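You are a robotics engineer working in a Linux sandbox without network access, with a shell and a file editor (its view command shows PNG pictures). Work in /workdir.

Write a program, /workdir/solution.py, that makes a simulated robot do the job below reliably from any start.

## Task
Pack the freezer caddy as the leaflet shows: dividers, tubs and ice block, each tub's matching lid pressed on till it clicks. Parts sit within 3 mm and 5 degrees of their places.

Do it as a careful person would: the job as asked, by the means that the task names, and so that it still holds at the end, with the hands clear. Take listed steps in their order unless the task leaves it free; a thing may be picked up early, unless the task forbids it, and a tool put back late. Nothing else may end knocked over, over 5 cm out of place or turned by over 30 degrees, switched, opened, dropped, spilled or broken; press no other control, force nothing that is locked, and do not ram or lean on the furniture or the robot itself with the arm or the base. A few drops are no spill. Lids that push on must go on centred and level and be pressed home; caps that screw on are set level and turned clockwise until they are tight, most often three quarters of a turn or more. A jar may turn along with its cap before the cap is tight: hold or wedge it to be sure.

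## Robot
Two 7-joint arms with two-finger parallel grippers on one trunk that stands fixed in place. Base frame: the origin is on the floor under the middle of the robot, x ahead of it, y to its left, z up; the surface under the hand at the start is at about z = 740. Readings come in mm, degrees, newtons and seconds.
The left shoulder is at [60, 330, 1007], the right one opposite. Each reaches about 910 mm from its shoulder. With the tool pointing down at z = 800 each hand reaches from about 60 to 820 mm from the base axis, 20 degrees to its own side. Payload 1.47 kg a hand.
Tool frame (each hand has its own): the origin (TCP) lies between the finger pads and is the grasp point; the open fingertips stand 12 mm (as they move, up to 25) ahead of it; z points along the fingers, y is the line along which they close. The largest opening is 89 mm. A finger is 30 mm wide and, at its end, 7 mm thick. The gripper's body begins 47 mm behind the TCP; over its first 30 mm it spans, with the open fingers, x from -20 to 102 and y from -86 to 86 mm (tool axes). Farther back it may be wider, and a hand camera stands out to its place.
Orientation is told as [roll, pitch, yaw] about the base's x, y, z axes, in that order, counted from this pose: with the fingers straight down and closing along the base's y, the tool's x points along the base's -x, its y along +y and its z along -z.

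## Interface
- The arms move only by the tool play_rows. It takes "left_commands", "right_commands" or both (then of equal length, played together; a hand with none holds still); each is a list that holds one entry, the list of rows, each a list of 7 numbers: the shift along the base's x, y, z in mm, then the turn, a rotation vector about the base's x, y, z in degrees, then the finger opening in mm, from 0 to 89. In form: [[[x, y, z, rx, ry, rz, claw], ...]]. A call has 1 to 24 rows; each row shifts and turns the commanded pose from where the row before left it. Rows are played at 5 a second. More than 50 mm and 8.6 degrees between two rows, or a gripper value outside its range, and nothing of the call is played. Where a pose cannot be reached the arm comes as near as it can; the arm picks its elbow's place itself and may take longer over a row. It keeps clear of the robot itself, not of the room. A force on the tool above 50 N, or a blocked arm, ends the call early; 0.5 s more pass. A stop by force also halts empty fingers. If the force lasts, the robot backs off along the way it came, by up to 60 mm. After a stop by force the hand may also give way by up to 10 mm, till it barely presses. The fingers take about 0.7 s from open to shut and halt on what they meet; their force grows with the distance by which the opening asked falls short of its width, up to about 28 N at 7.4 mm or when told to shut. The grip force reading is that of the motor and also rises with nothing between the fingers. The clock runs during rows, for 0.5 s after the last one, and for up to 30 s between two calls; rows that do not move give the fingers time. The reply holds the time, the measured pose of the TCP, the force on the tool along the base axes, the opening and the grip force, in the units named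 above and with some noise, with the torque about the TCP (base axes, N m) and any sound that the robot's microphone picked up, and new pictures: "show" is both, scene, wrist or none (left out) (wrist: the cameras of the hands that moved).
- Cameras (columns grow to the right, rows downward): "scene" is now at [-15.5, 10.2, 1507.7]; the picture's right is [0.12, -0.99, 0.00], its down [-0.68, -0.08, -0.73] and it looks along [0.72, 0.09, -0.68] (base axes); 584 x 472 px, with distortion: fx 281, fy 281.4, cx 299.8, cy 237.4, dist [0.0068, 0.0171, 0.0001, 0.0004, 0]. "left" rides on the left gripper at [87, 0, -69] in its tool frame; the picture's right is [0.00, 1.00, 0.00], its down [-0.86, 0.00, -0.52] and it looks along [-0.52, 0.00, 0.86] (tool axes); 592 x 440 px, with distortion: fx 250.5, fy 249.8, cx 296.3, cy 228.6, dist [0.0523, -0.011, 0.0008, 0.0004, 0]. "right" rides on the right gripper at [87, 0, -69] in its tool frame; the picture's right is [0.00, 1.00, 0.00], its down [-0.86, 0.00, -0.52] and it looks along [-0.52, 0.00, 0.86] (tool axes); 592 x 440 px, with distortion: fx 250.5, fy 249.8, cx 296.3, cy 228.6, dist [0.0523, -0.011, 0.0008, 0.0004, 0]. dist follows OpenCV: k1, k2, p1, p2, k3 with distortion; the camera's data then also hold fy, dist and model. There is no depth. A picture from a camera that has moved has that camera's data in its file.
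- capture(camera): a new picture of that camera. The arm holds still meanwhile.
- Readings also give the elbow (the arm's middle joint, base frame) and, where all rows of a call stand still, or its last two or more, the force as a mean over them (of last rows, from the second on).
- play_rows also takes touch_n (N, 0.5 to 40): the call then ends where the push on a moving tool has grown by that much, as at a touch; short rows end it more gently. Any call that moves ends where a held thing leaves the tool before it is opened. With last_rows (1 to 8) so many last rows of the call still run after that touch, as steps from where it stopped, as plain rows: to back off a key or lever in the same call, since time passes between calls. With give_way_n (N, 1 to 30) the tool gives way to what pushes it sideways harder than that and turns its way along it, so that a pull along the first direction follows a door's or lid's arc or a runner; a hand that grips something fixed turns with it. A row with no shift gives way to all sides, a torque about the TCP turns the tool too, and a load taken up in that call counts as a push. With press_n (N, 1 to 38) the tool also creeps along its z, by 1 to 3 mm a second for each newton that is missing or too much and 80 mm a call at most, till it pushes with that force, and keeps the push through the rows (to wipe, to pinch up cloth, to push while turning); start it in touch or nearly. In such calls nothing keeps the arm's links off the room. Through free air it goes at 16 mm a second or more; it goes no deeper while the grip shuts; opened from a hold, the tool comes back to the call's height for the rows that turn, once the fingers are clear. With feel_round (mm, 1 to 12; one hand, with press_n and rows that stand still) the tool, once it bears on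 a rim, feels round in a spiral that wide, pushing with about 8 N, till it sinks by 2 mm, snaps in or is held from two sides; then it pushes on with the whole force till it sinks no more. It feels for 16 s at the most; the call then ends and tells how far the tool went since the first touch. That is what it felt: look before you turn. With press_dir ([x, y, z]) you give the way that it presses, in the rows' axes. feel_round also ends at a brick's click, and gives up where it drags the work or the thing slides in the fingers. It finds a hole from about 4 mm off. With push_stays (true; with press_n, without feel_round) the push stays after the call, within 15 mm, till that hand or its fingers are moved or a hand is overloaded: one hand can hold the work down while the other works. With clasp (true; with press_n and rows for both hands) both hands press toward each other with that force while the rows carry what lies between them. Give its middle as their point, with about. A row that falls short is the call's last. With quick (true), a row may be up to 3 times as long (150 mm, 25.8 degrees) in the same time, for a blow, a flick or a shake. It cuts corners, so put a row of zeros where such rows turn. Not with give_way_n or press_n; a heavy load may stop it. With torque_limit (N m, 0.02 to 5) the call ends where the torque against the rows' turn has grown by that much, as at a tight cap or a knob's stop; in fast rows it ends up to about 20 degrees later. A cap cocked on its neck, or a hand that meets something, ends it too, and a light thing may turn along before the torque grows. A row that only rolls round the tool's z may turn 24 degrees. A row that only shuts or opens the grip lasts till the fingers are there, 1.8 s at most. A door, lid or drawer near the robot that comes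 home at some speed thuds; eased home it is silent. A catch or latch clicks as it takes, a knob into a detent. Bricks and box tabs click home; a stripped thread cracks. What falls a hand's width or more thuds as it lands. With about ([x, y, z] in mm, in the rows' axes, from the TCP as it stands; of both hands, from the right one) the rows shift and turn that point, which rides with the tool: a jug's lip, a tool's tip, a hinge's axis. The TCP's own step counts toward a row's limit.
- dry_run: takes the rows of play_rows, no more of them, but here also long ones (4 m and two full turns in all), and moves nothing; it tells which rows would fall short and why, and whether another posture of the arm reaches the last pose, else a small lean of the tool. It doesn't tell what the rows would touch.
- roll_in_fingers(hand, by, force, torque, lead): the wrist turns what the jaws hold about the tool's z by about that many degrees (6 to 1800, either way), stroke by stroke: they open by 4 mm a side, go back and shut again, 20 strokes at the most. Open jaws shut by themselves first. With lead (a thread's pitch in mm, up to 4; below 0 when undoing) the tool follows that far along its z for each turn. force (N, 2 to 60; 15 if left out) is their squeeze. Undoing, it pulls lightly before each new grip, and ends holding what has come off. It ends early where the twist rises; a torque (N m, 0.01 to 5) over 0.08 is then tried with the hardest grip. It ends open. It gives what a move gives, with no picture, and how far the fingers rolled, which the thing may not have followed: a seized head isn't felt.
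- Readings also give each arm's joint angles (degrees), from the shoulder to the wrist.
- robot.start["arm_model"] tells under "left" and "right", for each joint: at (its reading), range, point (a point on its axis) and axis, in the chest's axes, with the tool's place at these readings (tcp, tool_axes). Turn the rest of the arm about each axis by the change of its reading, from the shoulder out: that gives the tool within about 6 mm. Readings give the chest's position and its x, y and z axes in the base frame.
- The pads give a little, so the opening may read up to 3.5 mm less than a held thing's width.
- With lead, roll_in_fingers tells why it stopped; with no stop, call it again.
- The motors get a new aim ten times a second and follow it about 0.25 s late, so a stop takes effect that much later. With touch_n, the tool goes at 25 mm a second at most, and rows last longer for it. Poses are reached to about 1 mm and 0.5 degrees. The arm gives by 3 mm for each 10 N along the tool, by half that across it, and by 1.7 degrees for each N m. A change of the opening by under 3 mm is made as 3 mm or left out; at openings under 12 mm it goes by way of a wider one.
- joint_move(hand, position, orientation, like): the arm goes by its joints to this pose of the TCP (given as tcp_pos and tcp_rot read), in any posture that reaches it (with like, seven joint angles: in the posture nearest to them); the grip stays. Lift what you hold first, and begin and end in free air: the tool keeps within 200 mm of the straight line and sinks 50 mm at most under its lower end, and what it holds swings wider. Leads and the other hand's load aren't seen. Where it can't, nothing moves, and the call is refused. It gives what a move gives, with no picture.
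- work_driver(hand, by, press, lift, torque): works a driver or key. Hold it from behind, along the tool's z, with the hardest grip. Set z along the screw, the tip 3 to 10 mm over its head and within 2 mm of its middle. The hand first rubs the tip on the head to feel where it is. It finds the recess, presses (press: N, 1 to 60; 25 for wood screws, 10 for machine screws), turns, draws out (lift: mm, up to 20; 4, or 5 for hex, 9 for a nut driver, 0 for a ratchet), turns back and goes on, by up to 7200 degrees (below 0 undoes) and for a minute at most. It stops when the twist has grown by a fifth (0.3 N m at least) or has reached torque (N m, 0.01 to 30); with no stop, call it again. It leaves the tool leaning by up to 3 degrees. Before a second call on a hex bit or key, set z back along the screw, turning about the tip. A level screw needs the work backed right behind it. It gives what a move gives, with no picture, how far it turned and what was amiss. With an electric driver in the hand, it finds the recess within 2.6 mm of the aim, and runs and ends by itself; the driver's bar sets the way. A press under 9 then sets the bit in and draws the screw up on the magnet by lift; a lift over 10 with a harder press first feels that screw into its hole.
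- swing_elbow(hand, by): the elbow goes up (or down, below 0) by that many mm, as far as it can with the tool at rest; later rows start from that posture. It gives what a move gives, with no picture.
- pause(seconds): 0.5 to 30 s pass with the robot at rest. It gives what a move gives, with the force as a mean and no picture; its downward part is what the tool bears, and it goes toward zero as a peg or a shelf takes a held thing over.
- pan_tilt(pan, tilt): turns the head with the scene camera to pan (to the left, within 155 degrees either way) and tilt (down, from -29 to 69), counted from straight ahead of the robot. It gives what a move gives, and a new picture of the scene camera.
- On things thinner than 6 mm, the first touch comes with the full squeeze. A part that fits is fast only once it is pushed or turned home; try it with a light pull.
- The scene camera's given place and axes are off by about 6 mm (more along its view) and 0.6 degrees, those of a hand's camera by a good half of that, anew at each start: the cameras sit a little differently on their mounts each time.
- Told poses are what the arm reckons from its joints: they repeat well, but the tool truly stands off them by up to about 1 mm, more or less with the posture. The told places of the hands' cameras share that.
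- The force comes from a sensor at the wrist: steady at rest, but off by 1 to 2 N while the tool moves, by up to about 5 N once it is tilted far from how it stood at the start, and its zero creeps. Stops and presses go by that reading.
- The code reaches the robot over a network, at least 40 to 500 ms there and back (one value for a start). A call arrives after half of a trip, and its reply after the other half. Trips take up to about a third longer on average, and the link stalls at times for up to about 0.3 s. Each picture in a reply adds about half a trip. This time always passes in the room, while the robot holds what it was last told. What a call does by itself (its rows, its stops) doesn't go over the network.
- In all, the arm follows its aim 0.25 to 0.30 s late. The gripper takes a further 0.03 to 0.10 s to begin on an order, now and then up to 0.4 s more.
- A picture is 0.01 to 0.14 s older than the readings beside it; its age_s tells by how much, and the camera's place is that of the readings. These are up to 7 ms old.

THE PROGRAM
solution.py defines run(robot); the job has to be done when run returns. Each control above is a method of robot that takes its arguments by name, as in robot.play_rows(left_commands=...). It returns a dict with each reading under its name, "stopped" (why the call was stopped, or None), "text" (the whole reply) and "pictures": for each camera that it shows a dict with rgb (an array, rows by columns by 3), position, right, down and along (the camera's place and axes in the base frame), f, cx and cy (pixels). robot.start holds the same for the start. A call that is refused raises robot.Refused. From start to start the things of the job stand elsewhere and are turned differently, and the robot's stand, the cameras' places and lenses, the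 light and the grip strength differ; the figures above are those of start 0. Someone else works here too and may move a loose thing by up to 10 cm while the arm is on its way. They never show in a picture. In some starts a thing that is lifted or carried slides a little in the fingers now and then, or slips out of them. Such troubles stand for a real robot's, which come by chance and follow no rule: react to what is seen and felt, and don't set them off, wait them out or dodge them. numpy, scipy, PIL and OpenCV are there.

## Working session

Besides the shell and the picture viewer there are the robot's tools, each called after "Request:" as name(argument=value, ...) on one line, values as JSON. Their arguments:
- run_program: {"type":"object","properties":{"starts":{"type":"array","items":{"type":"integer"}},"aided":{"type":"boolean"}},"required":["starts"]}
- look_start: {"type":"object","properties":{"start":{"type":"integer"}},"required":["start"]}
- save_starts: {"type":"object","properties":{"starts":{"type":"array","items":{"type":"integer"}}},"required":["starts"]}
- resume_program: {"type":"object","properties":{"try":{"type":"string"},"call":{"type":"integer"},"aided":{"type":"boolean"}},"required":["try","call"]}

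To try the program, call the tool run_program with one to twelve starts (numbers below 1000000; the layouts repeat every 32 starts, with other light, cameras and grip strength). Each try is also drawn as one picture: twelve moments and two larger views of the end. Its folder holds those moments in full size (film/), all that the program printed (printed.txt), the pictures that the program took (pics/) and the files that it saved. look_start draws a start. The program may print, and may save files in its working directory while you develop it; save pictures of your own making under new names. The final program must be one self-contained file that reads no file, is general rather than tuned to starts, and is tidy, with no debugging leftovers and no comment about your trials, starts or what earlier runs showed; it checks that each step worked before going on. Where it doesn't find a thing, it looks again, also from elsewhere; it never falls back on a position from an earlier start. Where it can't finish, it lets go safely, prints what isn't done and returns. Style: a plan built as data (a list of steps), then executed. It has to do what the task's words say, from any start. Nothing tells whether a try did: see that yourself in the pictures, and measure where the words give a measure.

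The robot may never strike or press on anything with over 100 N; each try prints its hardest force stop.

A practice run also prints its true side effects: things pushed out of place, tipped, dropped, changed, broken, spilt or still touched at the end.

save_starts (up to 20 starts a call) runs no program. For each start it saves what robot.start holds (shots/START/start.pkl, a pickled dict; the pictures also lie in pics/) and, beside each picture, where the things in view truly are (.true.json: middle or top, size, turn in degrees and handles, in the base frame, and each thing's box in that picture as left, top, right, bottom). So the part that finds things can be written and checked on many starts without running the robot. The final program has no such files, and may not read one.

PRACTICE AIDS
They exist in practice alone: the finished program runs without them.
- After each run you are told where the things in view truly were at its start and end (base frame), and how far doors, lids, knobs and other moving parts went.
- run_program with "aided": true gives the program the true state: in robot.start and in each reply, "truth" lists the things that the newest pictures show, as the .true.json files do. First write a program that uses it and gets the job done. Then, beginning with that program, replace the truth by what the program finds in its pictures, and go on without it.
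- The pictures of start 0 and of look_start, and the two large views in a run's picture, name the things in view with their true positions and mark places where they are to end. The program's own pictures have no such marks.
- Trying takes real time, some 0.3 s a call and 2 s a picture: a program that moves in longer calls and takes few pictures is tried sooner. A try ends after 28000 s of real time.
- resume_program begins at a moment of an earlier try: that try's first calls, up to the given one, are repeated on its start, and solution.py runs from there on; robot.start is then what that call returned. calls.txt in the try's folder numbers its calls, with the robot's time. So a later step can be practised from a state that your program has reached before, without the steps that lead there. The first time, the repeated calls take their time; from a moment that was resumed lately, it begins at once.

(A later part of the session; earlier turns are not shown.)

```bash
cd /workdir && cat src/c_ways.py src/d_arm.py
```

```text
# ---------------------------------------------------------------- parts that may lie any way up

def coloured_body(kind):
    """Points whose hull shows the part's colour from every side."""
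    if kind in TUBS.values():
        return np.r_[circle(21.5, 1.5), circle(25.8, 44.5)]
    if kind is ICE:
        rounding = 7 * unit(corners((-1, 0, 1), (-1, 0, 1), (-1, 0, 1)))
        return (corners((-21, 21), (-21, 21), (7, 49))[:, None] + rounding).reshape(-1, 3)
    return kind.hull() * (1 if kind.period else (0.98, 0.98, 1))


def evidence(view, kind, known):
    """1 where a pixel has the part's colour, -0.5 where not, and 0 where a known thing may account for it."""
    mask = view.tinted(kind.colour) if kind in TUBS.values() else view.coloured(kind.colour)
    alike = [thing.hull() for thing in known if thing.kind.colour in (kind.colour, "any")]
    return np.float32((1.5 * mask - 0.5) * view.without(alike))


def sightings(views, kind, known, middle, reach):
    """The points at which the views best agree on a patch of the part's colour that no known thing accounts for."""
    grid, maps = Grid(middle, reach, 4.0), [np.maximum(evidence(view, kind, known), 0) for view in views]
    heights, scores = np.arange(TABLE + 4, TABLE + 115, 10), []
    for z in heights:
        layers, seen = zip(*[grid.lay(view, image, z) for view, image in zip(views, maps)])
        layer = np.sum(layers, 0) / np.maximum(np.sum(seen, 0), 2.5, dtype=np.float32)
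        scores.append(cv2.GaussianBlur(layer, (0, 0), 3.5) - cv2.GaussianBlur(layer, (0, 0), 20))
    best, level, points = np.max(scores, 0), np.argmax(scores, 0), []
    while len(points) < 3 and best.max() > 0.06:
        row, column = np.unravel_index(best.argmax(), best.shape)
        points.append(grid.point(column, row, heights[level[row, column]]))
        print("   sighting", kind.name, points[-1], "%.2f" % best.max()) #DBG
        cv2.circle(best, (int(column), int(row)), 18, -1.0, -1)
    return points


def covered(views, maps, points):
    """The sum and the mean of the evidence that the hull of the points covers in the views."""
    total, area = 0.0, 1.0
    for view, image in zip(views, maps):
        pixels = np.clip(view.project(points), -300, 900)
        low, high = np.maximum(pixels.min(0).astype(int) - 1, 0), np.maximum(pixels.max(0).astype(int) + 3, 0)
        part = image[low[1]:high[1], low[0]:high[0]]
        if part.size:
            inside = np.zeros(part.shape, np.uint8)
            cv2.fillConvexPoly(inside, cv2.convexHull(np.int32((pixels - low) * 16)), 255, cv2.LINE_AA, 4)
            total += float((part * inside).sum())
            area += float(inside[part != 0].sum())
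    return total / 255, total / area


def fit_silhouette(views, kind, point, known):
    """The pose near the point in which the part best covers a patch of its colour, if the two are alike."""
    maps, body = [evidence(view, kind, known) for view in views], coloured_body(kind)
    middle = body.mean(0)
    scale = np.r_[4, 4, 4, 8, [8 * min(1, 70 / kind.size[0])] * 2]

    def loss(pose):
        return -covered(views, maps, pose.world(body - middle))[0]

    def refined(pose, size, tries):
        options = {"initial_simplex": size * np.eye(7, 6, -1), "maxfev": tries, "xatol": 0.02, "fatol": 1}
        x = minimize(lambda x: loss(pose.nudged(x * scale)), np.zeros(6), method="Nelder-Mead", options=options).x
        return pose.nudged(x * scale)

    starts = [Pose(point, turn(Z * yaw) @ turn(Y * pitch) @ turn(X * roll))
              for yaw in range(0, 360, 15) for pitch in (-20, 0, 20) for roll in range(0, 181, 30)]
    first, second = sorted([refined(pose, 2, 150) for pose in sorted(starts, key=loss)[:60:6]], key=loss)[:2]
    pose = min([refined(refined(pose, 1.5, 300), 0.4, 250)
                for pose in (first, first @ Pose(R=turn(X * 180)), second)], key=loss)
    total, mean = covered(views, maps, pose.world(body - middle))
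    with_margin = covered(views, maps, pose.world(body - middle + 12 * unit(body - middle)))[0]
    print("   silhouette %.2f %.2f" % (mean, with_margin / max(total, 1)), pose.p, "%.0f" % lean(pose.R[:, 2])) #DBG
    return pose @ Pose(-middle) if mean > 0.3 and with_margin < 1.3 * total else None


def right_way_round(views, kind, pose):
    """Of the poses with the same silhouette, the one in which the part's mark shows where it should.

    The marks are the ice block's cap, the shadow within a lid's skirt and a divider's notches.
    """
    turns, channel = [0 * X, 180 * X], kind.colour
    if kind is ICE:
        turns, facing = turns + [90 * X, -90 * X, 90 * Y, -90 * Y], Z
        mark, beside = circle(3, 58), circle(18, 56)
    elif kind in LIDS.values():
        channel, facing = "white", -Z
        mark, beside = circle(25.5), circle(18.5)
    else:
        xs, zs = ((-70, 0, 70), (22, 27, 32)) if kind is LONG else ((0,), (4, 9, 14))
        facing, mark = None, corners(np.add.outer(xs, np.arange(-5, 6)).ravel(), (0,), zs)
        beside = mark * (1, 1, -1) + 36 * Z

    def contrast(pose):
        seen = [view for view in views if facing is None or unit(pose.local(view.camera.p) - mark[0]) @ facing > 0.3]
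        steps = [np.subtract(*[sample(view.channel(channel), view.project(pose.world(points))).mean()
                               for points in (beside, mark)]) for view in seen]
        return np.median(steps) if steps else 7.0 + pose.R[2, 2]

    middle = Pose(coloured_body(kind).mean(0))
    poses = [pose @ middle @ Pose(R=turn(vector)) @ middle.inverse() for vector in turns]
    print("   marks", np.array([contrast(p) for p in poses])) #DBG
    return max(poses, key=contrast)


def sharpened(views, kind, pose):
    """The silhouette's pose, refined by the part's edges.

    A pale tub shows little more than the top of its food, so it is also tried upright.
    A divider's narrow faces are dark, so it looks thinner than it is.
    """
    shape = [box_edges((kind.size[0], 1.2, 36), 0.1, kind.colour, 3, 3)] if kind in DIVIDERS else kind.shape
    guesses, freedom, least = [pose], (3, 3, 3, 6, 4, 4 * bool(kind.period)), 0.4
    if kind in TUBS.values():
        guesses += [Pose(pose.world(Z * 28) - Z * height) for height in (28, 40)]
        freedom, least = (4, 4, 6, 10, 10, 0), 0.7
    fits = [fit_outline(views, shape, guess, freedom, (2 * freedom[2], 4, 2, 1.5)) for guess in guesses]
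    fit = max(fits, key=lambda fit: fit.count * (fit.support > least))
    print("   outline", fit.change, "%.2f" % fit.support, fit.count, fit.witnesses) #DBG
    return fit.pose if fit.support > least and fit.witnesses > 2 else pose


def find_stray(views, kind, point, known):
    """The part that lies near the point in whatever way, or None."""
    nearer = sightings(views, kind, known, point, 80)
    pose = nearer and fit_silhouette(views, kind, nearer[0], known)
    if not pose:
        return None
    pose = sharpened(views, kind, pose)
    if kind not in TUBS.values():
        pose = right_way_round(views, kind, pose)
    if lean(pose.R[:, 2]) < (3.5 if kind in LIDS.values() else 8) and pose.p[2] < FLOOR + 5:
        fit = refit(views, Thing(kind, upright([*pose.p[:2], TABLE + 2], pose.yaw)), 4, rise=3)
        print("   level", fit.pose.p, "%.2f" % fit.support, fit.count) #DBG
        if fit.support > 0.7 and fit.pose.p[2] < FLOOR + 1.5:
            pose = upright([*fit.pose.p[:2], TABLE if fit.pose.p[2] < TABLE + 2 else FLOOR], fit.pose.yaw)
    return Thing(kind, pose)


# ---------------------------------------------------------------- arms

OPEN = 89.0
WRIST = 247.0                   # behind the TCP
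WRIST_ASIDE = 76.0              # from the tool's axis
UPPER_ARM, FOREARM = 297.7, 351.2
FOREARM_KINK = 12.75            # between the forearm's axis and the line from the elbow to the wrist
LONGEST_STRETCH = 641.0         # from the shoulder to the wrist, with the elbow a little bent
SHOULDER_ROLL, WRIST_ROLL = 2, 4
HOME_POSTURE = [5.0, -34.0, -10.0, 141.0, -6.0, 72.0, -48.0]


def swing_and_yaw(R):
    """Splits the tool's axes into a lean from the vertical (a rotation vector) and a yaw that follows it."""
    axis = np.cross(-Z, R[:, 2])
    swing = unit(axis) * np.degrees(np.arctan2(np.linalg.norm(axis), -R[2, 2]))
    yaw = heading((turn(-swing) @ R @ FINGERS_DOWN)[:, 0])
    return turn(-Z * yaw) @ swing, yaw


class Arm:
    """One arm with its gripper and camera. Keeps track of the commanded pose."""

    def __init__(self, body, side):
        self.body, self.side = body, side
        self.sign = 1 if side == "left" else -1
        model = body.reading["arm_model"][side]
        self.shoulder = np.array(model["point"][0]) + body.reading["chest position"]
        self.aim, self.claw = self.pose, OPEN
        self.mount, self.white, self.calibrated = np.zeros(6), np.ones(3), False

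    def read(self, name):
        return self.body.reading[f"{self.side}_{name}"]

    @property
    def pose(self):
        R = Rotation.from_euler("xyz", self.read("tcp_rot"), degrees=True).as_matrix()
        return Pose(self.read("tcp_pos"), R @ FINGERS_DOWN)

    @property
    def gap(self):
        return self.read("finger_gap")

    @property
    def force(self):
        return np.array(self.read("ft_force"))

    def stretch(self, pose):
        """The least distance from the shoulder at which the wrist can lie for this tool pose."""
        x, y, z = pose.local(self.shoulder)
        return float(np.hypot(np.hypot(x, y) - WRIST_ASIDE, z + WRIST))

    def forearm(self, pose):
        """The direction of the forearm in the tool's frame, with the elbow up."""
        direction = -pose.local(self.shoulder)
        for _ in range(2):
            line = pose.world([*-WRIST_ASIDE * unit(direction[:2]), -WRIST]) - self.shoulder
            length, level = np.sqrt(line @ line), unit(line * (1, 1, 0))
            at_wrist = np.arccos(min((length ** 2 + FOREARM ** 2 - UPPER_ARM ** 2) / (2 * length * FOREARM), 1))
            slope = np.arcsin(line[2] / length) - at_wrist - np.radians(FOREARM_KINK)
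            direction = (np.cos(slope) * level + np.sin(slope) * Z) @ pose.R
        return direction

    def twist(self, pose):
        """How far the last joint is from the middle of its range, counted like a yaw."""
        return heading(self.forearm(pose))

    def strain(self, pose):
        """Near 0 for an easy pose; 1 at the end of the reach or of the last joint's range, or with the wrist straight."""
        forearm = self.forearm(pose)
        twist = abs(heading(forearm))
        excess = (self.stretch(pose) - LONGEST_STRETCH + 25) / 25, (twist - 90) / 50, (30 - lean(forearm)) / 18
        return twist / 900 + sum(max(0.0, part) ** 3 for part in excess)

    def within_reach(self, pose):
        """The pose, drawn toward the shoulder as far as need be."""
        inward = unit((self.shoulder - pose.p) * (1, 1, 0))
        return pose.shifted(1.1 * max(0.0, self.stretch(pose) - LONGEST_STRETCH) * inward)

    def path(self, start, twist, goal, step, pivot):
        """Poses from start to goal, with pivot (tool frame) on a straight line and the wrist not wound up."""
        (swing0, yaw0), (swing1, yaw1) = swing_and_yaw(start.R), swing_and_yaw(goal.R)
        a, b = start.world(pivot), goal.world(pivot)
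        spin = wrap(yaw1 - yaw0)
        ahead = twist + spin - wrap(heading(goal.p - self.shoulder) - heading(start.p - self.shoulder))
        spin += 360 * round((self.twist(goal) - ahead) / 360) if abs(ahead) > 150 else 0
        angle = np.hypot(spin, np.linalg.norm(swing1 - swing0))
        length = np.linalg.norm(b - a) + np.radians(angle) * np.linalg.norm(pivot)
        count = int(np.ceil(max(length / step, angle / 8.0, 1e-6)))
        weights = np.r_[0.4, np.ones(count), 0.4] if step > 10 and count > 1 else np.ones(count)
        poses = []
        for t in np.cumsum(weights) / weights.sum():
            R = turn(Z * (yaw0 + t * spin)) @ turn(swing0 + t * (swing1 - swing0)) @ FINGERS_DOWN
            pose = Pose(a + t * (b - a) - R @ pivot, R)
            poses.append(self.within_reach(pose) if abs(spin) > 20 else pose)
        return poses

    def play(self, poses, **options):
        """Plays rows through the poses. Gives the reason for a stop, or None."""
        for first in range(0, len(poses), 24):
            part = poses[first:first + 24]
            rows = [[*(b.p - a.p).tolist(), *turn_vector(b.R @ a.R.T).tolist(), float(self.claw)]
                    for a, b in zip([self.aim] + part, part)]
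            reply = self.body.call("play_rows", **{f"{self.side}_commands": [rows]}, **options)
            self.aim = self.pose if reply["stopped"] else part[-1]
            if reply["stopped"]:
                return reply["stopped"]
        return None

    def move(self, *goals, step=45.0, pivot=np.zeros(3), touch=None):
        """Goes through the goals. With touch, tells whether it stopped on something; else it has to arrive."""
        poses, start = [], self.aim
        twist = self.sign * self.read("joint angles")[6]
        for goal in goals:
            poses += self.path(start, twist, goal, step, pivot)
            start, twist = goal, self.twist(goal)
        stopped = self.play(poses + [start], **({"touch_n": touch} if touch else {}))
        if stopped:
            if touch and "force" in stopped:
                return True
            raise Trouble(f"the {self.side} arm was {stopped}")
        here = self.pose
        shift, angle = here.p - start.p, turn_vector(here.R @ start.R.T)
        if np.linalg.norm(shift) > 6 or np.linalg.norm(angle) > 2.5:
            self.aim = here
            raise FellShort(f"the {self.side} arm fell short by {np.linalg.norm(shift):.0f} mm "
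                            f"and {np.linalg.norm(angle):.0f} degrees")
        if not touch:
            self.aim = Pose(start.p + 0.4 * shift, turn(0.4 * angle) @ start.R)
        if not touch and step > 20 and len(poses) > 5:
            self.raise_elbow()
        return False

    def raise_elbow(self):
        """The elbow creeps sideways as the arm works, toward the wall or the head. This swings it back up."""
        across = unit(np.cross(Z, self.pose.world(-WRIST * Z) - self.shoulder))
        if abs((self.read("elbow") - self.shoulder) @ across) > 90:
            before = self.read("elbow"), self.pose.p #DBG
            reply = self.body.call("swing_elbow", hand=self.side, by=150)
            print("   elbow", self.side, before[0], self.read("elbow"), self.pose.p - before[1], reply["stopped"]) #DBG

    def turned_over(self, joint):
        """Whether that joint has swung round, so that it and its neighbours near the ends of their ranges."""
        return abs(self.read("joint angles")[joint]) > 100

    def way_up(self, held=NOTHING):
        """Poses that lead straight up, and on till the hand is clear of whatever may have fallen."""
        return lifted(self.aim, held), self.within_reach(lifted(self.aim, held, HIGH))

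    def go_home(self):
        """Goes up and out of the other arm's way, and turns back the shoulder and the wrist."""
        home = Pose((370, 380 * self.sign, 1000), tool_axes(135 * self.sign))
        with suppress(FellShort):
            if np.linalg.norm(self.pose.p - home.p) > 10:
                self.move(*self.way_up(), *[] if self.turned_over(WRIST_ROLL) else [home])
        if np.linalg.norm(self.pose.p - home.p) > 10 or self.turned_over(SHOULDER_ROLL) or self.turned_over(WRIST_ROLL):
            before = self.read("joint angles") #DBG
            self.body.call("joint_move", hand=self.side, position=home.p.tolist(), orientation=[0, 0, 135 * self.sign],
                           like=HOME_POSTURE)
            self.aim = home
            print("   unwound", self.side, before, self.read("joint angles"), self.pose.p) #DBG

    def press(self, force, sink):
        """Pushes down till something clicks, the force is reached or the tool has sunk so far; then eases off.

        The arm's joints give under the push, so each step steers the tool back over the spot.
        """
        start, rest = self.pose, self.force[2]
        for _ in range(20):
            here = self.pose
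            if self.body.clicked or self.force[2] - rest > force or start.p[2] - here.p[2] > sink:
                break
            goal = Pose(self.aim.p + (start.p - here.p) * (1, 1, 0) - 2.5 * Z, start.R @ here.R.T @ self.aim.R)
            if self.play([goal]):
                break
        print("   pressed", _, self.pose.p - start.p, self.force) #DBG
        self.move(Pose([*start.p[:2], self.pose.p[2]], start.R), step=5)

    def set_claw(self, opening):
        self.claw = opening
        self.play([self.aim] * 2)

    @property
    def holding(self):
        return self.gap > self.claw + 2

    def shut_on(self, width, within):
        """Grips something of about that width, or else opens again."""
        opening = self.claw
        self.set_claw(max(0.0, width - within - 9))
        gap = self.gap
        if not self.holding or abs(gap - width) > within:
            self.set_claw(opening)
            raise Trouble(f"the {self.side} fingers shut to {gap:.0f} mm instead of {width:.0f} mm")

    def look(self):
        picture = self.body.call("capture", camera=self.side)["pictures"][self.side]
        return View(picture, self.pose, self.gap, self.mount, self.white)

    def calibrate(self):
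        """Finds the camera's mount and colour cast from views of the bare table before the robot."""
        stations = [(0, 0, 160, 45, 0), (0, 0, 100, 135, 0), (0, 0, 160, 225, 0), (0, 0, 100, 305, 0),
                    (0, 0, 100, 225, 0), (0, 0, 130, 180, 25), (0, 0, 160, 135, 0), (-30, 0, 130, 110, -22),
                    (0, -30, 100, 45, 0)]
        for x, y in ((390, 200), (340, 110)):
            views = []
            for dx, dy, height, yaw, tilt in stations:
                self.move(Pose((x + dx, self.sign * (y + dy), TABLE + height), tool_axes(self.sign * yaw, tilt)))
                views.append(self.look())
            mount = find_mount(views)
            if mount is not None:
                pixels = np.concatenate([view.rgb[view.free > 0][::20] for view in views])
                grey = pixels[(np.ptp(pixels, axis=1) < 0.3 * pixels.max(1)) & (pixels.max(1) > 80)]
                self.mount, self.white = mount, np.median(grey / grey.mean(1, keepdims=True), 0)
                self.calibrated = True
                return
        raise Trouble(f"the {self.side} camera could not be calibrated")


class Body:
    """The robot, with its newest readings and what it has heard."""

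    def __init__(self, robot):
        self.robot, self.reading = robot, dict(robot.start)
        self.clicked = False
        self.left, self.right = Arm(self, "left"), Arm(self, "right")

    def call(self, control, **arguments):
        try:
            reply = getattr(self.robot, control)(**arguments)
        except self.robot.Refused as refusal:
            raise Trouble(f"{control} was refused: {refusal}")
        self.reading.update(reply)
        self.clicked |= any(line.startswith("heard") and ("snap" in line or "click" in line)
                            for line in reply["text"].splitlines())
        return reply

    def other(self, arm):
        return self.right if arm is self.left else self.left
```

```bash
cd /workdir && cat src/e_grips.py src/e_pinches.py src/g_plan.py src/shim.py
```

```text
# ---------------------------------------------------------------- choosing grips

@dataclass
class Handle:
    """How a kind of thing is held."""
    width: float                # between the pads
    low: float                  # of the fingertips over the thing's foot
    tilts: tuple                # of the tool, about the line along which it closes
    shifts: tuple = (0,)        # of the grip along the thing, toward the wrist
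    leans: tuple = (0,)         # of the tool across the thing as it picks, which the thing can follow
    period: float = 0.0         # the turn after which the grip is the same; 0 if the grip is on something round


def handle_of(kind):
    if kind is LONG:
        return Handle(4, 17, (0, 10, 20, 30), (35, 105), (0, -2, 2, -4, 4, -6, 6, -8, 8), 180)
    if kind is SHORT:
        return Handle(4, 16, (0, 10, 20, 30), (24,), (0, -2, 2, -4, 4, -6, 6), 180)
    if kind is ICE:
        return Handle(16, 57.5, (0, 5, 10))
    if kind in TUBS.values():
        return Handle(54, 39, (0, 5, 10, 15, 20))
    return Handle(60, kind.size[2] - 10.5, (0, 5, 10, 15, 20, 25, 30))


def opening_for(width):
    """The opening with which the fingers come and go."""
    return width + (20 if width < 20 else 12)


def holds(kind):
    """Poses of the tool in the thing's frame, each with its cost."""
    handle = handle_of(kind)
    for tilt, shift in itertools.product(handle.tilts, handle.shifts):
        R = tool_axes(0, tilt)
        aside = 0.0 if handle.period else min(9.0, 0.45 * tilt)
        tip = np.array([shift - aside, 0, handle.low + 15 * np.sin(np.radians(tilt))])
        cost = ((tilt - 10) / 30) ** 2 if handle.period else tilt / 15
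        yield Pose(tip - R[:, 2] * fingertip(handle.width), R), cost + 0.002 * shift


@lru_cache(maxsize=None)
def gripper_points(width):
    """Points on the fingers, on the way that they close, and on the gripper's body and camera, in the tool frame."""
    tip, half = fingertip(opening_for(width)), opening_for(width) / 2
    finger = np.r_[corners(np.linspace(-15, 15, 5), (half + 7,), (tip, tip - 12, tip - 25, tip - 38)),
                   corners((-15, 0, 15), (half + 1, width / 2 + 2), (fingertip(width),)),
                   corners((-9, 0, 9), (half + 12.5,), (tip - 8, tip - 22, tip - 38)),
                   corners((-15, 15), (half + 18,), (tip - 38,)), corners((-15, 15), (half + 44,), (tip - 66,)),
                   corners((-22, 60, 104), (0, 48), (-47, -77))]
    return np.r_[finger, finger * (1, -1, 1)]


def room_cost(tool, points, obstacles):
    """Grows as the points, which ride with the tool, come within a few mm of an obstacle."""
    near = [thing for thing in obstacles if flat_distance(thing.pose.p, tool.p) < 130 + thing.kind.size[0] / 2]
    return (max([0.0] + [7 - thing.distance(tool.world(points)).min() for thing in near]) / 3) ** 2


def reach_cost(arm, tool):
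    return 3 * max(arm.strain(tool), arm.strain(tool.shifted(Z * 70)))


def lifted(tool, held=NOTHING, height=CLEAR):
    """The tool pose, raised till the fingers and the points that they hold are above that height."""
    lowest = tool.world(np.r_[corners((-15, 15), (-20, 20), (25,)), held])[:, 2].min()
    return tool.shifted(Z * max(0.0, height - lowest))


def viewpoint(tool, point, bearing):
    """The tool pose, shifted level till its camera sees the point so many degrees beyond its axis."""
    ray = tool.R @ turn(Y * (bearing - CAMERA_TILT)) @ Z
    eye = tool.world(CAMERA_IN_TOOL)
    return tool.shifted(point - eye - ray * (point[2] - eye[2]) / ray[2])


@dataclass
class Grip:
    """A way to bring a thing to its place: the tool lies at frame @ hold."""
    arm: Arm
    hold: Pose
    pick: Pose                  # the frame at which it is picked, in the thing's frame
    place: Pose                 # the frame at which it is set down, in the place's frame
    cost: float


def best_frame(arm, width, hold, pose, frames, obstacles):
    """The cheapest of the frames (each with its own cost) for the hold, at a thing or a place with this pose."""
    points, best = gripper_points(width), (np.inf, None)
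    for frame, cost in frames:
        tool = pose @ frame @ hold
        cost += reach_cost(arm, tool)
        if cost < best[0]:
            cost += room_cost(tool, points, obstacles)
            best = min(best, (cost, frame), key=lambda entry: entry[0])
    return best


def choose_grip(arms, thing, around_thing, place, around_place):
    """The arm, hold and turns that are easiest to reach and keep farthest from the things around."""
    kind, handle = thing.kind, handle_of(thing.kind)
    turns = np.arange(0, 360, handle.period or 5)
    picks = [(Pose(R=turn(Z * yaw) @ turn(X * roll)), (roll / 4) ** 2) for yaw in turns for roll in handle.leans]
    grips = []
    for arm, (hold, cost) in itertools.product(arms, holds(kind)):
        pick_cost, pick = best_frame(arm, handle.width, hold, thing.pose, picks, around_thing)
        yaws = pick.yaw + np.arange(0, 360, kind.period) if kind.period else turns
        places = [(upright((0, 0, 0), yaw), 0.0) for yaw in yaws]
        place_cost, set_down = best_frame(arm, handle.width, hold, place, places, around_place)
        grips.append(Grip(arm, hold, pick, set_down, cost + pick_cost + place_cost))
    return min(grips, key=lambda grip: grip.cost)


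# ---------------------------------------------------------------- grips for parts that have fallen

MEETING_POINT = np.array([440.0, 0.0, 1000.0])


@dataclass
class Pinch:
    """A grip from any side."""
    hold: Pose                  # the tool's pose in the thing's frame
    width: float
    depth: float                # of the fingertips beyond the line along which they close
    cost: float
    stands_it_up: bool          # whether the thing can be set upright on the table from this grip


def pinch_lines(kind):
    """Lines along which the fingers can close on a part: the middle, direction and length of each."""
    if kind in DIVIDERS:
        xs = (-105, -40, 40, 105) if kind is LONG else (-45, -22, 22, 45)
        return [((x, 0, z), across, width) for x in xs for z, across, width in ((18, Z, 36), (9, Y, 4), (27, Y, 4))]
    if kind is ICE:
        return [((*shift * np.cross(Z, across)[:2], z), across, 56)
                for z in (18, 46) for across in (X, Y) for shift in (-18, 0, 18)]
    levels = ((6, 60),) if kind in LIDS.values() else ((16, 50), (46, 54))
    return [((0, 0, z), across, width) for z, width in levels for across in circle(1)[:12]]


@lru_cache(maxsize=None)
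def pinches(kind):
    options = []
    for middle, across, width in pinch_lines(kind):
        for angle, side, depth in itertools.product(range(0, 360, 15), (1, -1), (1.2, 4.5, 10)):
            ahead = turn(across * angle) @ (Y if across[2] else Z)
            slant = abs(ahead[0]) * (kind in DIVIDERS)
            if slant < 0.6:
                axes = np.c_[np.cross(side * across, ahead), side * across, ahead]
                hold = Pose(middle + ahead * (depth - 15 * slant - fingertip(width)), axes)
                options.append(Pinch(hold, width, depth, (10 - depth) / 6 + 2 * slant + np.hypot(*middle[:2]) / 100,
                                     lean(-ahead) < 35 and hold.world(gripper_points(width))[:, 2].min() > 1))
    return options


@lru_cache(maxsize=None)
def gripper_cloud(width):
    """Points all through the open gripper and its camera, in the tool frame."""
    hulls = gripper_hulls(opening_for(width)) + [corners((20, 104), (-48, 48), (-47, -90))]
    return np.concatenate([np.linspace(a, b, 6) for hull in hulls for a, b in itertools.combinations(hull, 2)])


@dataclass
class Handover:
    """The second hand's grip, and the thing's pose in the air as that hand takes it."""
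    pinch: Pinch
    pose: Pose
    cost: float


def plan_handover(giver, first, taker, kind):
    """The easiest way to pass a part from the first grip to one that stands it up, or None."""
    taken, seconds, options = cKDTree(first.hold.world(gripper_cloud(first.width))), [], []
    for second in pinches(kind):
        if second.stands_it_up and first.hold.R[:, 2] @ second.hold.R[:, 2] < 0.7:
            room = taken.query(second.hold.world(gripper_cloud(second.width)), distance_upper_bound=15)[0].min()
            if room > 5:
                seconds.append((second.cost + (max(0.0, 15 - room) / 6) ** 2, second))
    for cost, second in sorted(seconds, key=lambda entry: entry[0])[:40]:
        apart = second.hold.R[:, 2] - first.hold.R[:, 2]
        facing = Rotation.align_vectors([Y * giver.sign], [unit(apart)])[0].as_matrix()
        for angle in range(0, 360, 15):
            pose = Pose(MEETING_POINT, turn(Y * angle) @ facing) @ Pose(-(first.hold.p + second.hold.p) / 2)
            tools = (giver, pose @ first.hold), (taker, pose @ second.hold)
            options.append(Handover(second, pose, cost + sum(3 * arm.strain(tool) + (lean(-tool.R[:, 2]) / 60) ** 2
                                                             for arm, tool in tools)))
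    return min(options, key=lambda option: option.cost, default=None)


def plan_rescue(arms, thing, obstacles, failed):
    """The arm and grip that pick up a fallen part, and the handover if that grip cannot stand it up.

    failed lists the tool poses at which the fingers have met something or missed.
    """
    floor, options = max(TABLE, thing.hull()[:, 2].min() - 1), []
    for pinch in pinches(thing.kind):
        tool = thing.pose @ pinch.hold
        slope, points = lean(-tool.R[:, 2]), gripper_points(pinch.width)
        if slope < 46:
            cost = (pinch.cost + (slope / 25) ** 2 + 2 * (not pinch.stands_it_up) + room_cost(tool, points, obstacles)
                    + 2 * max(0.0, floor - tool.world(points)[:, 2].min())
                    + sum(5 for other in failed if np.linalg.norm(other.p - tool.p) < 15
                          and abs(other.R[:, 1] @ tool.R[:, 1]) > 0.94))
            options += [(cost + reach_cost(arm, tool), arm, pinch) for arm in arms]
    plans = []
    for cost, arm, pinch in sorted(options, key=lambda option: option[0])[:12]:
        handover = None if pinch.stands_it_up else plan_handover(arm, pinch, arm.body.other(arm), thing.kind)
        if handover or pinch.stands_it_up:
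            plans.append((cost + (handover.cost / 2 if handover else 0), arm, pinch, handover))
    if not plans:
        raise Trouble(f"the {thing.kind.name} cannot be gripped as it lies")
    print("   rescue costs", np.array([plan[0] for plan in plans])) #DBG
    return min(plans, key=lambda plan: plan[0])[1:]


def free_spot(load, obstacles):
    """A pose on the bare table before the robot in which the load can be put down."""
    frames = []
    for x, y, yaw in itertools.product((360, 420), range(-240, 301, 60), range(0, 360, 15)):
        R = turn(Z * yaw) @ load.lay
        hull = load.kind.hull() @ R.T
        pose = Pose(np.array([x, y, TABLE]) - [*hull.mean(0)[:2], hull[:, 2].min()], R)
        middle = np.r_[pose.world(load.kind.hull()).mean(0)[:2], TABLE + 5]
        spine = middle + np.outer(np.linspace(-0.5, 0.5, 9), R[:, 0] * (1, 1, 0)) * load.kind.size[0]
        room = min(thing.distance(spine).min() for thing in obstacles)
        frames.append((pose, (max(0.0, 80 - room) / 25) ** 2 + abs(y) / 400))
    return best_frame(load.arm, load.width, load.grasp, Pose(), frames, obstacles)[1]


# ---------------------------------------------------------------- the plan

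COLUMNS = (-105.0, -35.0, 35.0, 105.0)
BACK, FRONT = 35.0, -35.0


def row(y, *foods):
    """A row of tubs from left to right, and then their lids."""
    return ([Step("stand", TUBS[food], x, y) for x, food in zip(COLUMNS, foods)]
            + [Step("cap", LIDS[food], x, y) for x, food in zip(COLUMNS, foods)])


PLAN = [
    Step("slot", LONG, 0, 0),
    Step("slot", SHORT, -70, 0, 90),
    Step("slot", SHORT, 0, 0, 90),
    Step("slot", SHORT, 70, 0, 90),
    *row(BACK, "tomato", "tomato", "tomato", "broth"),
    *row(FRONT, "spinach", "spinach", "broth"),
    Step("stand", ICE, COLUMNS[3], FRONT),
]
PLAN += sorted([Step("check", CLOSED.get(FOOD_UNDER.get(step.kind), ICE), step.x, step.y)
                for step in PLAN if step.skill == "cap" or step.kind is ICE], key=lambda step: -step.x)


def run(robot):
    packer = Packer(robot, PLAN)
    try:
        for step in PLAN:
            if step in packer.done: continue #DBG
            packer.do(step)
    except Trouble as trouble:
        print(f"Stopped: {trouble}")
    for _ in range(2):
        with suppress(Trouble):
            packer.let_go()
    left = [f"{step.skill} {step}" for step in PLAN if step not in packer.done]
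    print("Not done: " + "; ".join(left) if left else "The caddy is packed.")


# ---- development shim (not part of the final program)
import pickle as _pickle, sys as _sys, traceback as _tb, base64 as _b64
_run = run
_LOG = []
_STATES = {}
_RESUME = None #RESUME
_BASE = _RESUME[0] if _RESUME else 0
_KINDS = {k.name: k for k in PARTS + [CADDY, *CLOSED.values()]}
class _Proxy:
    def __init__(s, r):
        s._r = r; s.start = dict(r.start); s.Refused = r.Refused
        if _RESUME: s.start = {**_pickle.loads(_b64.b64decode(_RESUME[1]))['reading'], **s.start}
    def __getattr__(s, n):
        f = getattr(s._r, n)
        def g(**k):
            r = f(**k)
            e = {a: b for a, b in r.items() if a != 'pictures'}
            e['pictures'] = {c: {a: b for a, b in p.items() if a != 'rgb'} for c, p in (r.get('pictures') or {}).items()}
            _LOG.append((n, k, e)); return r
        return g
def _t(t): return t and (t.kind.name, t.kind.size, t.kind.corner, t.kind.wall, t.pose.p, t.pose.R)
def _u(t): return t and Thing(_KINDS.get(t[0]) or Kind(t[0], t[1], t[2], wall=t[3], colour='any' if t[0] == 'leaflet' else 'white'), Pose(t[4], t[5]))
def _state(p):
    return dict(reading={a: b for a, b in p.body.reading.items() if a not in ('pictures', 'truth')},
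                arms=[(a.mount, a.white, a.aim.p, a.aim.R, a.claw) for a in p.arms], caddy=_t(p.caddy), leaflet=_t(p.leaflet),
                loose=[_t(t) for t in p.loose], trays=[_t(t) for t in p.trays], done=[PLAN.index(s) for s in p.done], unsure=p.unsure)
def _restore(p):
    s = _pickle.loads(_b64.b64decode(_RESUME[1]))
    for a, (m, w, ap, aR, c) in zip(p.arms, s['arms']):
        a.mount, a.white, a.claw = m, w, c
        if ap is not None: a.aim = Pose(ap, aR)
    p.caddy, p.leaflet, p.loose, p.trays = _u(s['caddy']), _u(s['leaflet']), [_u(t) for t in s['loose']], [_u(t) for t in s['trays']]
    p.done = [PLAN[i] for i in s['done']]
    p.unsure = _RESUME[2] or s.get('unsure', False)
    for a in p.arms: a.calibrated = True
_init = Packer.__init__
def _init2(self, *a):
    _init(self, *a)
    if _RESUME: _restore(self)
Packer.__init__ = _init2
_do = Packer.do
def _do2(self, step):
    _STATES[_BASE + len(_LOG)] = _state(self); print('STEP', PLAN.index(step), step); return _do(self, step)
Packer.do = _do2
_tidy = Packer.tidy
def _tidy2(self):
    _STATES[_BASE + len(_LOG)] = _state(self); return _tidy(self)
Packer.tidy = _tidy2
_look = Arm.look
def _look2(self):
    v = _look(self); _LOG[-1][2]['view'] = (self.side, self.mount, self.white); return v
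Arm.look = _look2
_print = print
_OUT = []
def print(*a): _OUT.append(' '.join([f'[{_BASE + len(_LOG)}]', *map(str, a)]))
def run(robot):
    np.set_printoptions(precision=2, suppress=True, linewidth=200)
    try: _run(_Proxy(robot))
    except Exception: print(_tb.format_exc()); _print(_tb.format_exc()[-200:])
    finally:
        _pickle.dump([('none', {}, {'pictures': {}})] * _BASE + _LOG, open('log.pkl', 'wb')); _pickle.dump(_STATES, open('states.pkl', 'wb'))
        open('out.txt', 'w').write('\n'.join(_OUT) + '\n'); _print('\n'.join(l[:130] for l in _OUT if 'Trouble with' in l or 'SLID' in l or 'Not done' in l or 'is packed' in l or 'Stopped' in l)[-700:])
```

```bash
cd /workdir && cat src/f_packer.py
```

```text
# ---------------------------------------------------------------- skills

ATTEMPTS = 8
LID_SEAT = 48.0                 # of a closed lid's lower edge over its tub's foot
FOOD_UNDER = {lid: food for food, lid in LIDS.items()}


@dataclass(eq=False)
class Step:
    """One part and its place in the caddy, whose x runs to the right and whose y runs to the back."""
    skill: str
    kind: Kind
    x: float
    y: float
    yaw: float = 0.0

    @property
    def pose(self):
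        return upright((self.x, self.y, FLOOR - TABLE + (LID_SEAT if self.skill == "cap" else 0)), self.yaw)

    def __str__(self):
        return f"the {self.kind.name} at {self.x:.0f}, {self.y:.0f} mm from the caddy's middle"


@dataclass
class Load:
    """A thing in a hand."""
    arm: Arm
    kind: Kind
    grasp: Pose                 # the tool's pose in the thing's frame
    width: float                # between the pads
    lay: np.ndarray             # the thing's axes in which it can be put down from this grip

    @property
    def points(self):
        return self.grasp.local(self.kind.hull())

    def locate(self, view):
        """Corrects the grasp by where the hand's camera sees the thing, which may have slid between the pads."""
        if not self.arm.holding:
            raise Trouble(f"the {self.kind.name} has slipped out of the fingers")
        guess = view.tool @ self.grasp.inverse()
        pads = upright(view.tool.world(Z * 15), heading(view.tool.R[:, 1]) - 90)
        level = fit_outline([view], self.kind.shape, guess, (3, 1.5, 0.5, 0, 0, 1.5), (4, 2, 1.5), axes=pads)
        slid = self.kind not in DIVIDERS and fit_outline([view], self.kind.shape, guess, (5, 1.5, 5, 0, 6, 1.5),
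                                                         (8, 4, 2, 1.5), axes=pads)
        print("   in hand", level.change, round(level.support, 2), level.count, *(("slid", slid.change, round(slid.support, 2), slid.doubt[[2, 4]]) if slid is not False else ())) #DBG
        if slid and (not level or np.any(np.abs(slid.change[[2, 4]]) > 1.5 + 3 * slid.doubt[[2, 4]])):
            self.grasp = slid.pose.inverse() @ view.tool
            print("   SLID") #DBG
        elif level:
            self.grasp = level.pose.shifted(-Z * level.change[2]).inverse() @ view.tool
        else:
            raise Trouble(f"the {self.kind.name} does not lie in the fingers as it should")


def leaflet_behind(divider_pose):
    """The leaflet, which leans back behind the rack."""
    foot = Pose((divider_pose.p[0] + 35, divider_pose.p[1], FLOOR), turn(Y * -60) @ turn(Z * 90))
    return Thing(Kind("leaflet", (430, 330, 10), colour="any"), foot @ Pose((0, -165, -10)))


class Packer:
    """What is known of the table, and the skills that pack the caddy."""

    def __init__(self, robot, plan):
        self.body, self.plan = Body(robot), plan
        self.arms = (self.body.left, self.body.right)
        self.caddy, self.leaflet, self.load = None, None, None
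        self.loose, self.trays, self.done, self.failed_grips = [], [], [], []
        self.unsure = True

    def use(self, arm):
        self.body.other(arm).go_home()
        if arm.turned_over(SHOULDER_ROLL) or arm.turned_over(WRIST_ROLL):
            arm.go_home()
        return arm

    # Looking

    def sweep(self, arm, x, aside, z, tilt):
        """Views from above, along the arm's half of the table."""
        self.use(arm).claw = 10
        views = []
        for y in (480, 340, 180, 20) if arm.sign > 0 else (-420, -280, -120, 40):
            arm.move(camera_over(np.array([x, min(y + aside, 480), z], float), 180, tilt))
            views.append(arm.look())
        return views

    def survey(self):
        """Looks over the table with both hands' cameras, and from other places while something is missing."""
        caddy, untouched = None, not self.caddy
        for number, line in enumerate(((600, 0, 1090, 28), (700, 30, 1060, 20), (480, -40, 1080, 15))):
            sweeps = [self.sweep(arm, *line) for arm in self.arms]
            if number == 0:
                self.trays = [tray for views in sweeps for tray in find_trays(views)]
                self.loose = [thing for thing in self.loose
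                              if thing.standing and any(refit(views, thing, 4).support > 0.45 for views in sweeps)]
            caddy = caddy or max(filter(None, map(find_caddy, sweeps)), key=lambda fit: fit.count, default=None)
            if not caddy:
                continue
            self.note_caddy(caddy.pose)
            if untouched:
                for _, thing in sorted([entry for views in sweeps for entry in find_parts(views)], key=lambda e: -e[0]):
                    self.note(thing)
            for kind in self.missing():
                for point in sightings(sum(sweeps, []), kind, self.known(), (560, 0), (330, 640)):
                    if self.examine(kind, point):
                        break
            print("survey", self.caddy.pose.p, self.caddy.pose.yaw, len(self.loose), len(self.trays), [kind.name for kind in self.missing()]) #DBG
            if not self.missing():
                return
        if not caddy:
            raise Trouble("the caddy was not found")

    def examine(self, kind, point):
        """Looks at a place from four sides, and notes how the part lies there. Tells whether there is one."""
        arm = self.use(self.arms[int(point[1] < 0)])
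        arm.claw, views = OPEN, []
        arm.move(*arm.way_up())
        for bearing in (60, 135, 225, 300):
            tool = Pose(Z * (HIGH + 60), tool_axes(heading(point - arm.shoulder) + bearing * arm.sign))
            arm.move(arm.within_reach(viewpoint(tool, np.minimum(point, (np.inf, 400, np.inf)), 0)))
            views.append(arm.look())
        thing = find_stray(views, kind, point, self.known())
        print("   EXAMINED", kind.name, *((thing.pose.world(Z * kind.size[2] / 2), "%.0f" % lean(thing.pose.R[:, 2]), thing.standing) if thing else ()), [(t["centre"], t["tilt"]) for t in self.body.reading.get("truth", []) if t["name"][-3:] in kind.name and flat_distance(t["centre"], point) < 60]) #DBG
        if thing:
            self.loose.append(thing)
        return bool(thing)

    def note_caddy(self, pose):
        ahead = self.caddy.pose.yaw if self.caddy else -90
        self.caddy = Thing(CADDY, upright([*pose.p[:2], TABLE], ahead + wrap(pose.yaw - ahead, 180)))

    def note(self, thing):
        if all(other.distance(thing.pose.p + Z) > 6 for other in self.loose):
            self.loose.append(thing)
            if thing.kind is LONG:
                self.leaflet = leaflet_behind(thing.pose)

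    def missing(self):
        needed = Counter(step.kind for step in self.plan if step.skill != "check" and step not in self.done)
        return list((needed - Counter(thing.kind for thing in self.loose)).elements())

    def packed(self):
        return [Thing(step.kind, self.caddy.pose @ step.pose) for step in self.done]

    def known(self):
        return self.loose + self.packed() + self.trays + [self.caddy] + [self.leaflet] * bool(self.leaflet)

    def obstacles(self, beside):
        """Everything on the table but the parts that stand at that pose."""
        return [thing for thing in self.known() if thing.kind.wall or flat_distance(thing.pose.p, beside.p) > 10]

    def spot(self, thing, view, within):
        """Corrects a thing's pose by a view from close by."""
        fit = refit([view], thing, within)
        print("   spot", fit.change[[0, 1, 2, 5]], round(fit.support, 2), fit.count) #DBG
        if not fit or flat_distance(fit.pose.p, thing.pose.p) > 1.7 * within:
            raise Trouble(f"the {thing.kind.name} is not where it was")
        thing.pose = upright([*fit.pose.p[:2], thing.pose.p[2]], fit.pose.yaw)

    def spot_caddy(self, arm, view, hiding):
        """Corrects the caddy's pose by a view, or searches for it. Tells whether it has been moved."""
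        before = self.caddy.pose.p
        fit = refit([view], self.caddy, 4, hiding + [thing.hull() for thing in self.packed()])
        print("   caddy", fit.change[[0, 1, 2, 5]], round(fit.support, 2), fit.count, fit.doubt[[0, 1, 5]]) #DBG
        if not fit:
            arm.move(arm.within_reach(arm.aim.shifted(Z * 90)))
            fit = find_caddy([view, arm.look()], [thing.hull() for thing in self.packed()])
        if not fit:
            raise Trouble("the caddy is not where it was")
        self.note_caddy(fit.pose)
        return flat_distance(before, fit.pose.p) > 8

    # Picking

    def choose(self, step):
        """The part that is easiest to bring to the step's place, and the grip for it."""
        place = self.caddy.pose @ step.pose
        things = [thing for thing in self.loose if thing.kind is step.kind]
        things = [thing for thing in things if flat_distance(thing.pose.p, place.p) < 15] or things
        if not things:
            raise Trouble(f"no {step.kind.name} was found")
        options = [(thing, choose_grip(self.arms, thing, self.obstacles(thing.pose), place, self.obstacles(place)))
                   for thing in things]
        return min(options, key=lambda option: option[1].cost)

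    def grip(self, thing, grip):
        """Lowers the open fingers round the thing, makes sure that it is still there, and shuts them."""
        arm, kind, handle = grip.arm, thing.kind, handle_of(thing.kind)
        tool = thing.pose @ grip.pick @ grip.hold
        arm.claw = opening_for(handle.width)
        arm.move(lifted(tool), tool.shifted(Z * (kind.size[2] - handle.low + 6)))
        if arm.move(tool, step=4, touch=5):
            raise Trouble(f"the fingers met something beside the {kind.name}")
        self.spot(thing, arm.look(), 3)
        arm.shut_on(handle.width, 3)
        print("   gripped", arm.gap, arm.read("grasp_force"), arm.force, arm.pose.p - tool.p) #DBG
        hold = grip.hold.shifted(Z * (arm.pose.p[2] - tool.p[2]))
        self.load = Load(arm, kind, grip.place @ hold, handle.width, np.eye(3))

    def take(self, step):
        """Looks at a part for the step from close by, grips it and lifts it clear. Gives the arm that holds it."""
        thing, grip = self.choose(step)
        arm, kind, flat = self.use(grip.arm), thing.kind, step.skill == "slot"
        tool = thing.pose @ grip.pick @ grip.hold
        print("   take", arm.side, "cost %.1f" % grip.cost, "at", thing.pose.p, "tilt", *swing_and_yaw(tool.R)) #DBG
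        top = np.r_[(tool if flat else thing.pose).p[:2], thing.pose.p[2] + kind.levels[-1]]
        arm.claw = OPEN
        arm.move(lifted(arm.aim), viewpoint(lifted(tool), top, -8 if flat else 18))
        self.loose.remove(thing)
        self.spot(thing, arm.look(), 6)
        self.grip(thing, grip)
        arm.move(arm.aim.shifted(Z * 14), step=5)
        arm.move(lifted(arm.aim, self.load.points))
        return arm

    # Placing

    def find_place(self, step):
        """Carries the load near its place, and gives that place as the hand's camera sees it."""
        load, arm = self.load, self.load.arm
        for _ in range(3):
            place = self.caddy.pose @ step.pose
            above = lifted(place @ load.grasp, load.points)
            station = above.shifted(Z * 50) if step.skill == "slot" else viewpoint(above, np.r_[place.p[:2], FLOOR + 40], 18)
            arm.move(station, pivot=load.points.mean(0))
            view = arm.look()
            load.locate(view)
            hiding = [view.tool.world(load.points)]
            if not self.spot_caddy(arm, view, hiding):
                break
        place = self.caddy.pose @ step.pose
        if step.skill == "cap":
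            tub = Thing(TUBS[FOOD_UNDER[step.kind]], place.shifted(-Z * LID_SEAT))
            fit = refit([view], tub, 4, hiding)
            print("   tub", fit.change[:3], round(fit.support, 2), fit.count) #DBG
            if not fit:
                raise Trouble(f"the {tub.kind.name} is not in its place")
            place = Pose([*fit.pose.p[:2], place.p[2]], place.R)
        return place

    def set_down(self, step, hover, touch, proud=4.5):
        """Lowers the load into its place from the height hover, and lets go if it is less than proud over it."""
        load, arm = self.load, self.load.arm
        for _ in range(3):
            place = self.find_place(step)
            arm.move(lifted(place @ load.grasp, load.points), (place @ load.grasp).shifted(Z * hover))
            load.locate(arm.look())
            tool = place @ load.grasp
            arm.move(tool.shifted(Z * (hover - 1)), tool.shifted(-Z * 1.0), step=3, touch=touch)
            print("   lowered", arm.pose.p - tool.p, turn_vector(arm.pose.R @ tool.R.T), arm.force) #DBG
            if arm.pose.p[2] - tool.p[2] < proud:
                self.release()
                return place
            arm.move(lifted(arm.aim, load.points), step=12)
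        raise Trouble(f"the {step.kind.name} does not go into its place")

    def release(self):
        """Opens the fingers and raises them over what they held."""
        load, arm, self.load = self.load, self.load.arm, None
        arm.set_claw(opening_for(load.width))
        top = arm.aim.world(load.points)[:, 2].max()
        arm.move(lifted(arm.aim, height=top + 8), step=10)

    def press_on(self, arm, top, proud, force):
        """Presses with shut fingers on a thing whose top is to lie at this point, unless it is more than proud over it.

        Gives how far over the point the fingers ended.
        """
        yaw = swing_and_yaw(arm.aim.R)[1]
        tools = [Pose(top, tool_axes(yaw, tilt)) @ Pose((13 * bool(tilt), 0, -fingertip(0))) for tilt in range(0, 35, 5)]
        tool = min(tools, key=lambda tool: arm.strain(tool) + (1 + tool.R[2, 2]) * 20)
        arm.move(tool.shifted(Z * (proud + 15)))
        arm.set_claw(0)
        touched = arm.move(tool.shifted(Z * (proud + 5)), tool.shifted(-Z * 4), step=2.5, touch=4)
        print("   tips", touched, arm.pose.p - tool.p, *swing_and_yaw(tool.R)) #DBG
        if touched and arm.pose.p[2] - tool.p[2] < proud:
            arm.press(force, proud + 1)
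        height = arm.pose.p[2] - tool.p[2]
        print("   height %.1f" % height) #DBG
        arm.move(arm.aim.shifted(Z * 15), step=8)
        return height

    def inspect(self, step, arm):
        """Looks at the part just placed, and once more from higher up if it is not seen. Gives it as it stands."""
        arm.claw = OPEN
        for height, bearing in ((50, 16), (100, 5)):
            place = self.caddy.pose @ step.pose
            station = viewpoint(lifted(Pose(place.p, arm.aim.R)).shifted(Z * height), np.r_[place.p[:2], FLOOR + 40], bearing)
            if step.skill == "slot":
                station = lifted(arm.aim).shifted(Z * height)
                aside = station.R[:, 1]
                station = station.shifted(60 * aside * np.sign(aside @ (arm.shoulder - station.p)))
            arm.move(lifted(arm.aim), arm.within_reach(station))
            view = arm.look()
            self.spot_caddy(arm, view, [Thing(step.kind, place).hull()])
            place = self.caddy.pose @ step.pose
            fit = refit([view], Thing(step.kind, place), 4)
            print("   OFF", fit.change[[0, 1, 2, 5]], round(fit.support, 2), fit.count) #DBG
            if fit:
                return Thing(step.kind, upright([*fit.pose.p[:2], place.p[2]], fit.pose.yaw))
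        raise Trouble(f"the {step.kind.name} is not seen in its place")

    def centre(self, step, arm):
        """Checks where the part stands, and shifts it while it is off its place."""
        for limit in (1.8, 2.0, 2.2, 2.8):
            thing, place = self.inspect(step, arm), self.caddy.pose @ step.pose
            if flat_distance(thing.pose.p, place.p) < limit and abs(wrap(thing.pose.yaw - place.yaw)) < 1.5 * limit:
                return
            around, shift = self.obstacles(place), place @ thing.pose.inverse()
            self.grip(thing, choose_grip([arm], thing, around, place, around))
            tool = arm.pose
            arm.move(tool.shifted(Z * 2), (shift @ tool).shifted(Z * 2), step=1)
            arm.move(shift @ tool, step=1, touch=3)
            self.release()
        raise Trouble(f"the {step.kind.name} does not stay in the middle of its place")

    # Setting fallen parts upright

    def pinch(self, arm, pose, pinch):
        """Slides the open fingers over a thing with this pose and shuts them. Gives the tool's pose in its frame."""
        tool = pose @ pinch.hold
        if arm.move(tool @ Pose(-Z * 12), tool @ Pose(Z * 1.5), step=4, touch=4):
            print("   touched", tool.local(arm.pose.p), arm.force) #DBG
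            if tool.local(arm.pose.p)[2] < -pinch.depth - 3:
                raise Trouble("the fingers met something on their way")
        arm.shut_on(pinch.width, 7)
        print("   pinched", arm.side, pinch.width, arm.gap, arm.force, tool.local(arm.pose.p)) #DBG
        return pinch.hold @ Pose(Z * tool.local(arm.pose.p)[2])

    def hand_over(self, handover):
        """Passes the load to the other hand in the air."""
        load, giver, taker = self.load, self.load.arm, self.body.other(self.load.arm)
        giver.move(handover.pose @ load.grasp)
        taker.claw = opening_for(handover.pinch.width)
        taker.move(handover.pose @ handover.pinch.hold @ Pose(-Z * 70))
        taker.look() #DBG
        try:
            grasp = self.pinch(taker, giver.pose @ load.grasp.inverse(), handover.pinch)
            self.load = Load(taker, load.kind, grasp, taker.gap, np.eye(3))
        finally:
            idle, width = (taker, handover.pinch.width) if self.load is load else (giver, load.width)
            idle.set_claw(opening_for(width))
            idle.move(idle.aim @ Pose(-Z * 90), step=12)
            idle.go_home()

    def put_down(self):
        """Sets the load on a free spot of the table, and gives that spot."""
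        load, arm = self.load, self.load.arm
        spot = free_spot(load, self.known())
        tool = spot @ load.grasp
        arm.move(*arm.way_up(load.points), lifted(tool, load.points, HIGH))
        arm.move(lifted(tool, load.points))
        arm.move(tool.shifted(-Z * 8), step=5, touch=5)
        print("   put down", spot.p, arm.pose.p - tool.p, arm.force) #DBG
        self.release()
        return spot

    def rescue(self, thing):
        """Picks up a part that does not stand as it should, and stands it on the table."""
        self.loose.remove(thing)
        arm, pinch, handover = plan_rescue(self.arms, thing, self.known(), self.failed_grips)
        tool = thing.pose @ pinch.hold
        print("   RESCUE", thing.kind.name, arm.side, pinch.hold.p, pinch.width, pinch.depth, *swing_and_yaw(tool.R), *((handover.pinch.hold.p, handover.pinch.depth, "%.1f" % handover.cost, (handover.pose @ pinch.hold).R[:, 2], (handover.pose @ handover.pinch.hold).R[:, 2]) if handover else ())) #DBG
        before = tool @ Pose(-Z * 50)
        self.use(arm).claw = opening_for(pinch.width)
        arm.move(*arm.way_up(), arm.within_reach(lifted(before, height=HIGH)))
        self.failed_grips.append(tool)
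        if arm.move(before, step=5, touch=5):
            raise Trouble(f"the hand met something over the {thing.kind.name}")
        grasp = self.pinch(arm, thing.pose, pinch)
        self.failed_grips.pop()
        self.load = Load(arm, thing.kind, grasp, arm.gap, thing.pose.R if handover else np.eye(3))
        arm.move(arm.aim.shifted(Z * 30), step=5)
        if handover:
            arm.move(*arm.way_up(self.load.points))
            self.hand_over(handover)
        if not self.examine(thing.kind, self.put_down().world(Z * thing.kind.size[2] / 2)):
            raise Trouble(f"the {thing.kind.name} is not where it was put down")

    def tidy(self):
        """Stands up the parts that have fallen, the uppermost first."""
        for _ in range(4):
            strays = [thing for thing in self.loose if not thing.standing]
            if not strays:
                return
            self.rescue(max(strays, key=lambda thing: thing.hull()[:, 2].max()))
        raise Trouble("a part does not stay upright")

    # The skills that the plan names

    def slot(self, step):
        arm = self.take(step)
        place = self.set_down(step, 41, 6, 20)
        if abs(self.press_on(arm, place.p + Z * step.kind.size[2], 21, 8)) > 2.5:
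            raise Trouble(f"the {step.kind.name} does not go all the way down")
        self.inspect(step, arm)
        self.done.append(step)

    def stand(self, step):
        arm = self.take(step)
        self.set_down(step, 41, 4)
        self.centre(step, arm)
        self.done.append(step)

    def cap(self, step):
        for _ in range(3):
            arm = self.take(step)
            self.body.clicked = False
            try:
                self.press_on(arm, self.set_down(step, 15, 4).p + Z * step.kind.size[2], 5, 38)
            finally:
                self.done += [step] * self.body.clicked
            if self.body.clicked:
                return
            self.loose.append(self.inspect(step, arm))
        raise Trouble(f"the {step.kind.name} does not click")

    def check(self, step):
        self.centre(step, self.use(self.arms[int(step.x > 0)]))
        self.done.append(step)

    # Carrying out a step

    def let_go(self):
        """Puts down what a hand still holds, and takes both hands clear."""
        if self.load and self.load.arm.holding:
            self.use(self.load.arm)
            self.put_down()
        self.load = None
        for arm in sorted(self.arms, key=lambda arm: arm.pose.p[2]):
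            arm.go_home()

    def get_bearings(self):
        self.let_go()
        for arm in self.arms:
            if not arm.calibrated:
                self.use(arm).calibrate()
        self.survey()
        self.unsure = False

    def do(self, step):
        """Does a step. After a trouble it looks over the table again and begins the step anew."""
        for _ in range(ATTEMPTS):
            try:
                if self.unsure:
                    self.get_bearings()
                self.tidy()
                getattr(self, step.skill)(step)
            except Trouble as trouble:
                print(f"Trouble with {step}: {trouble}")
                self.unsure = True
            if step in self.done:
                return
        raise Trouble(f"{step} did not succeed")
```

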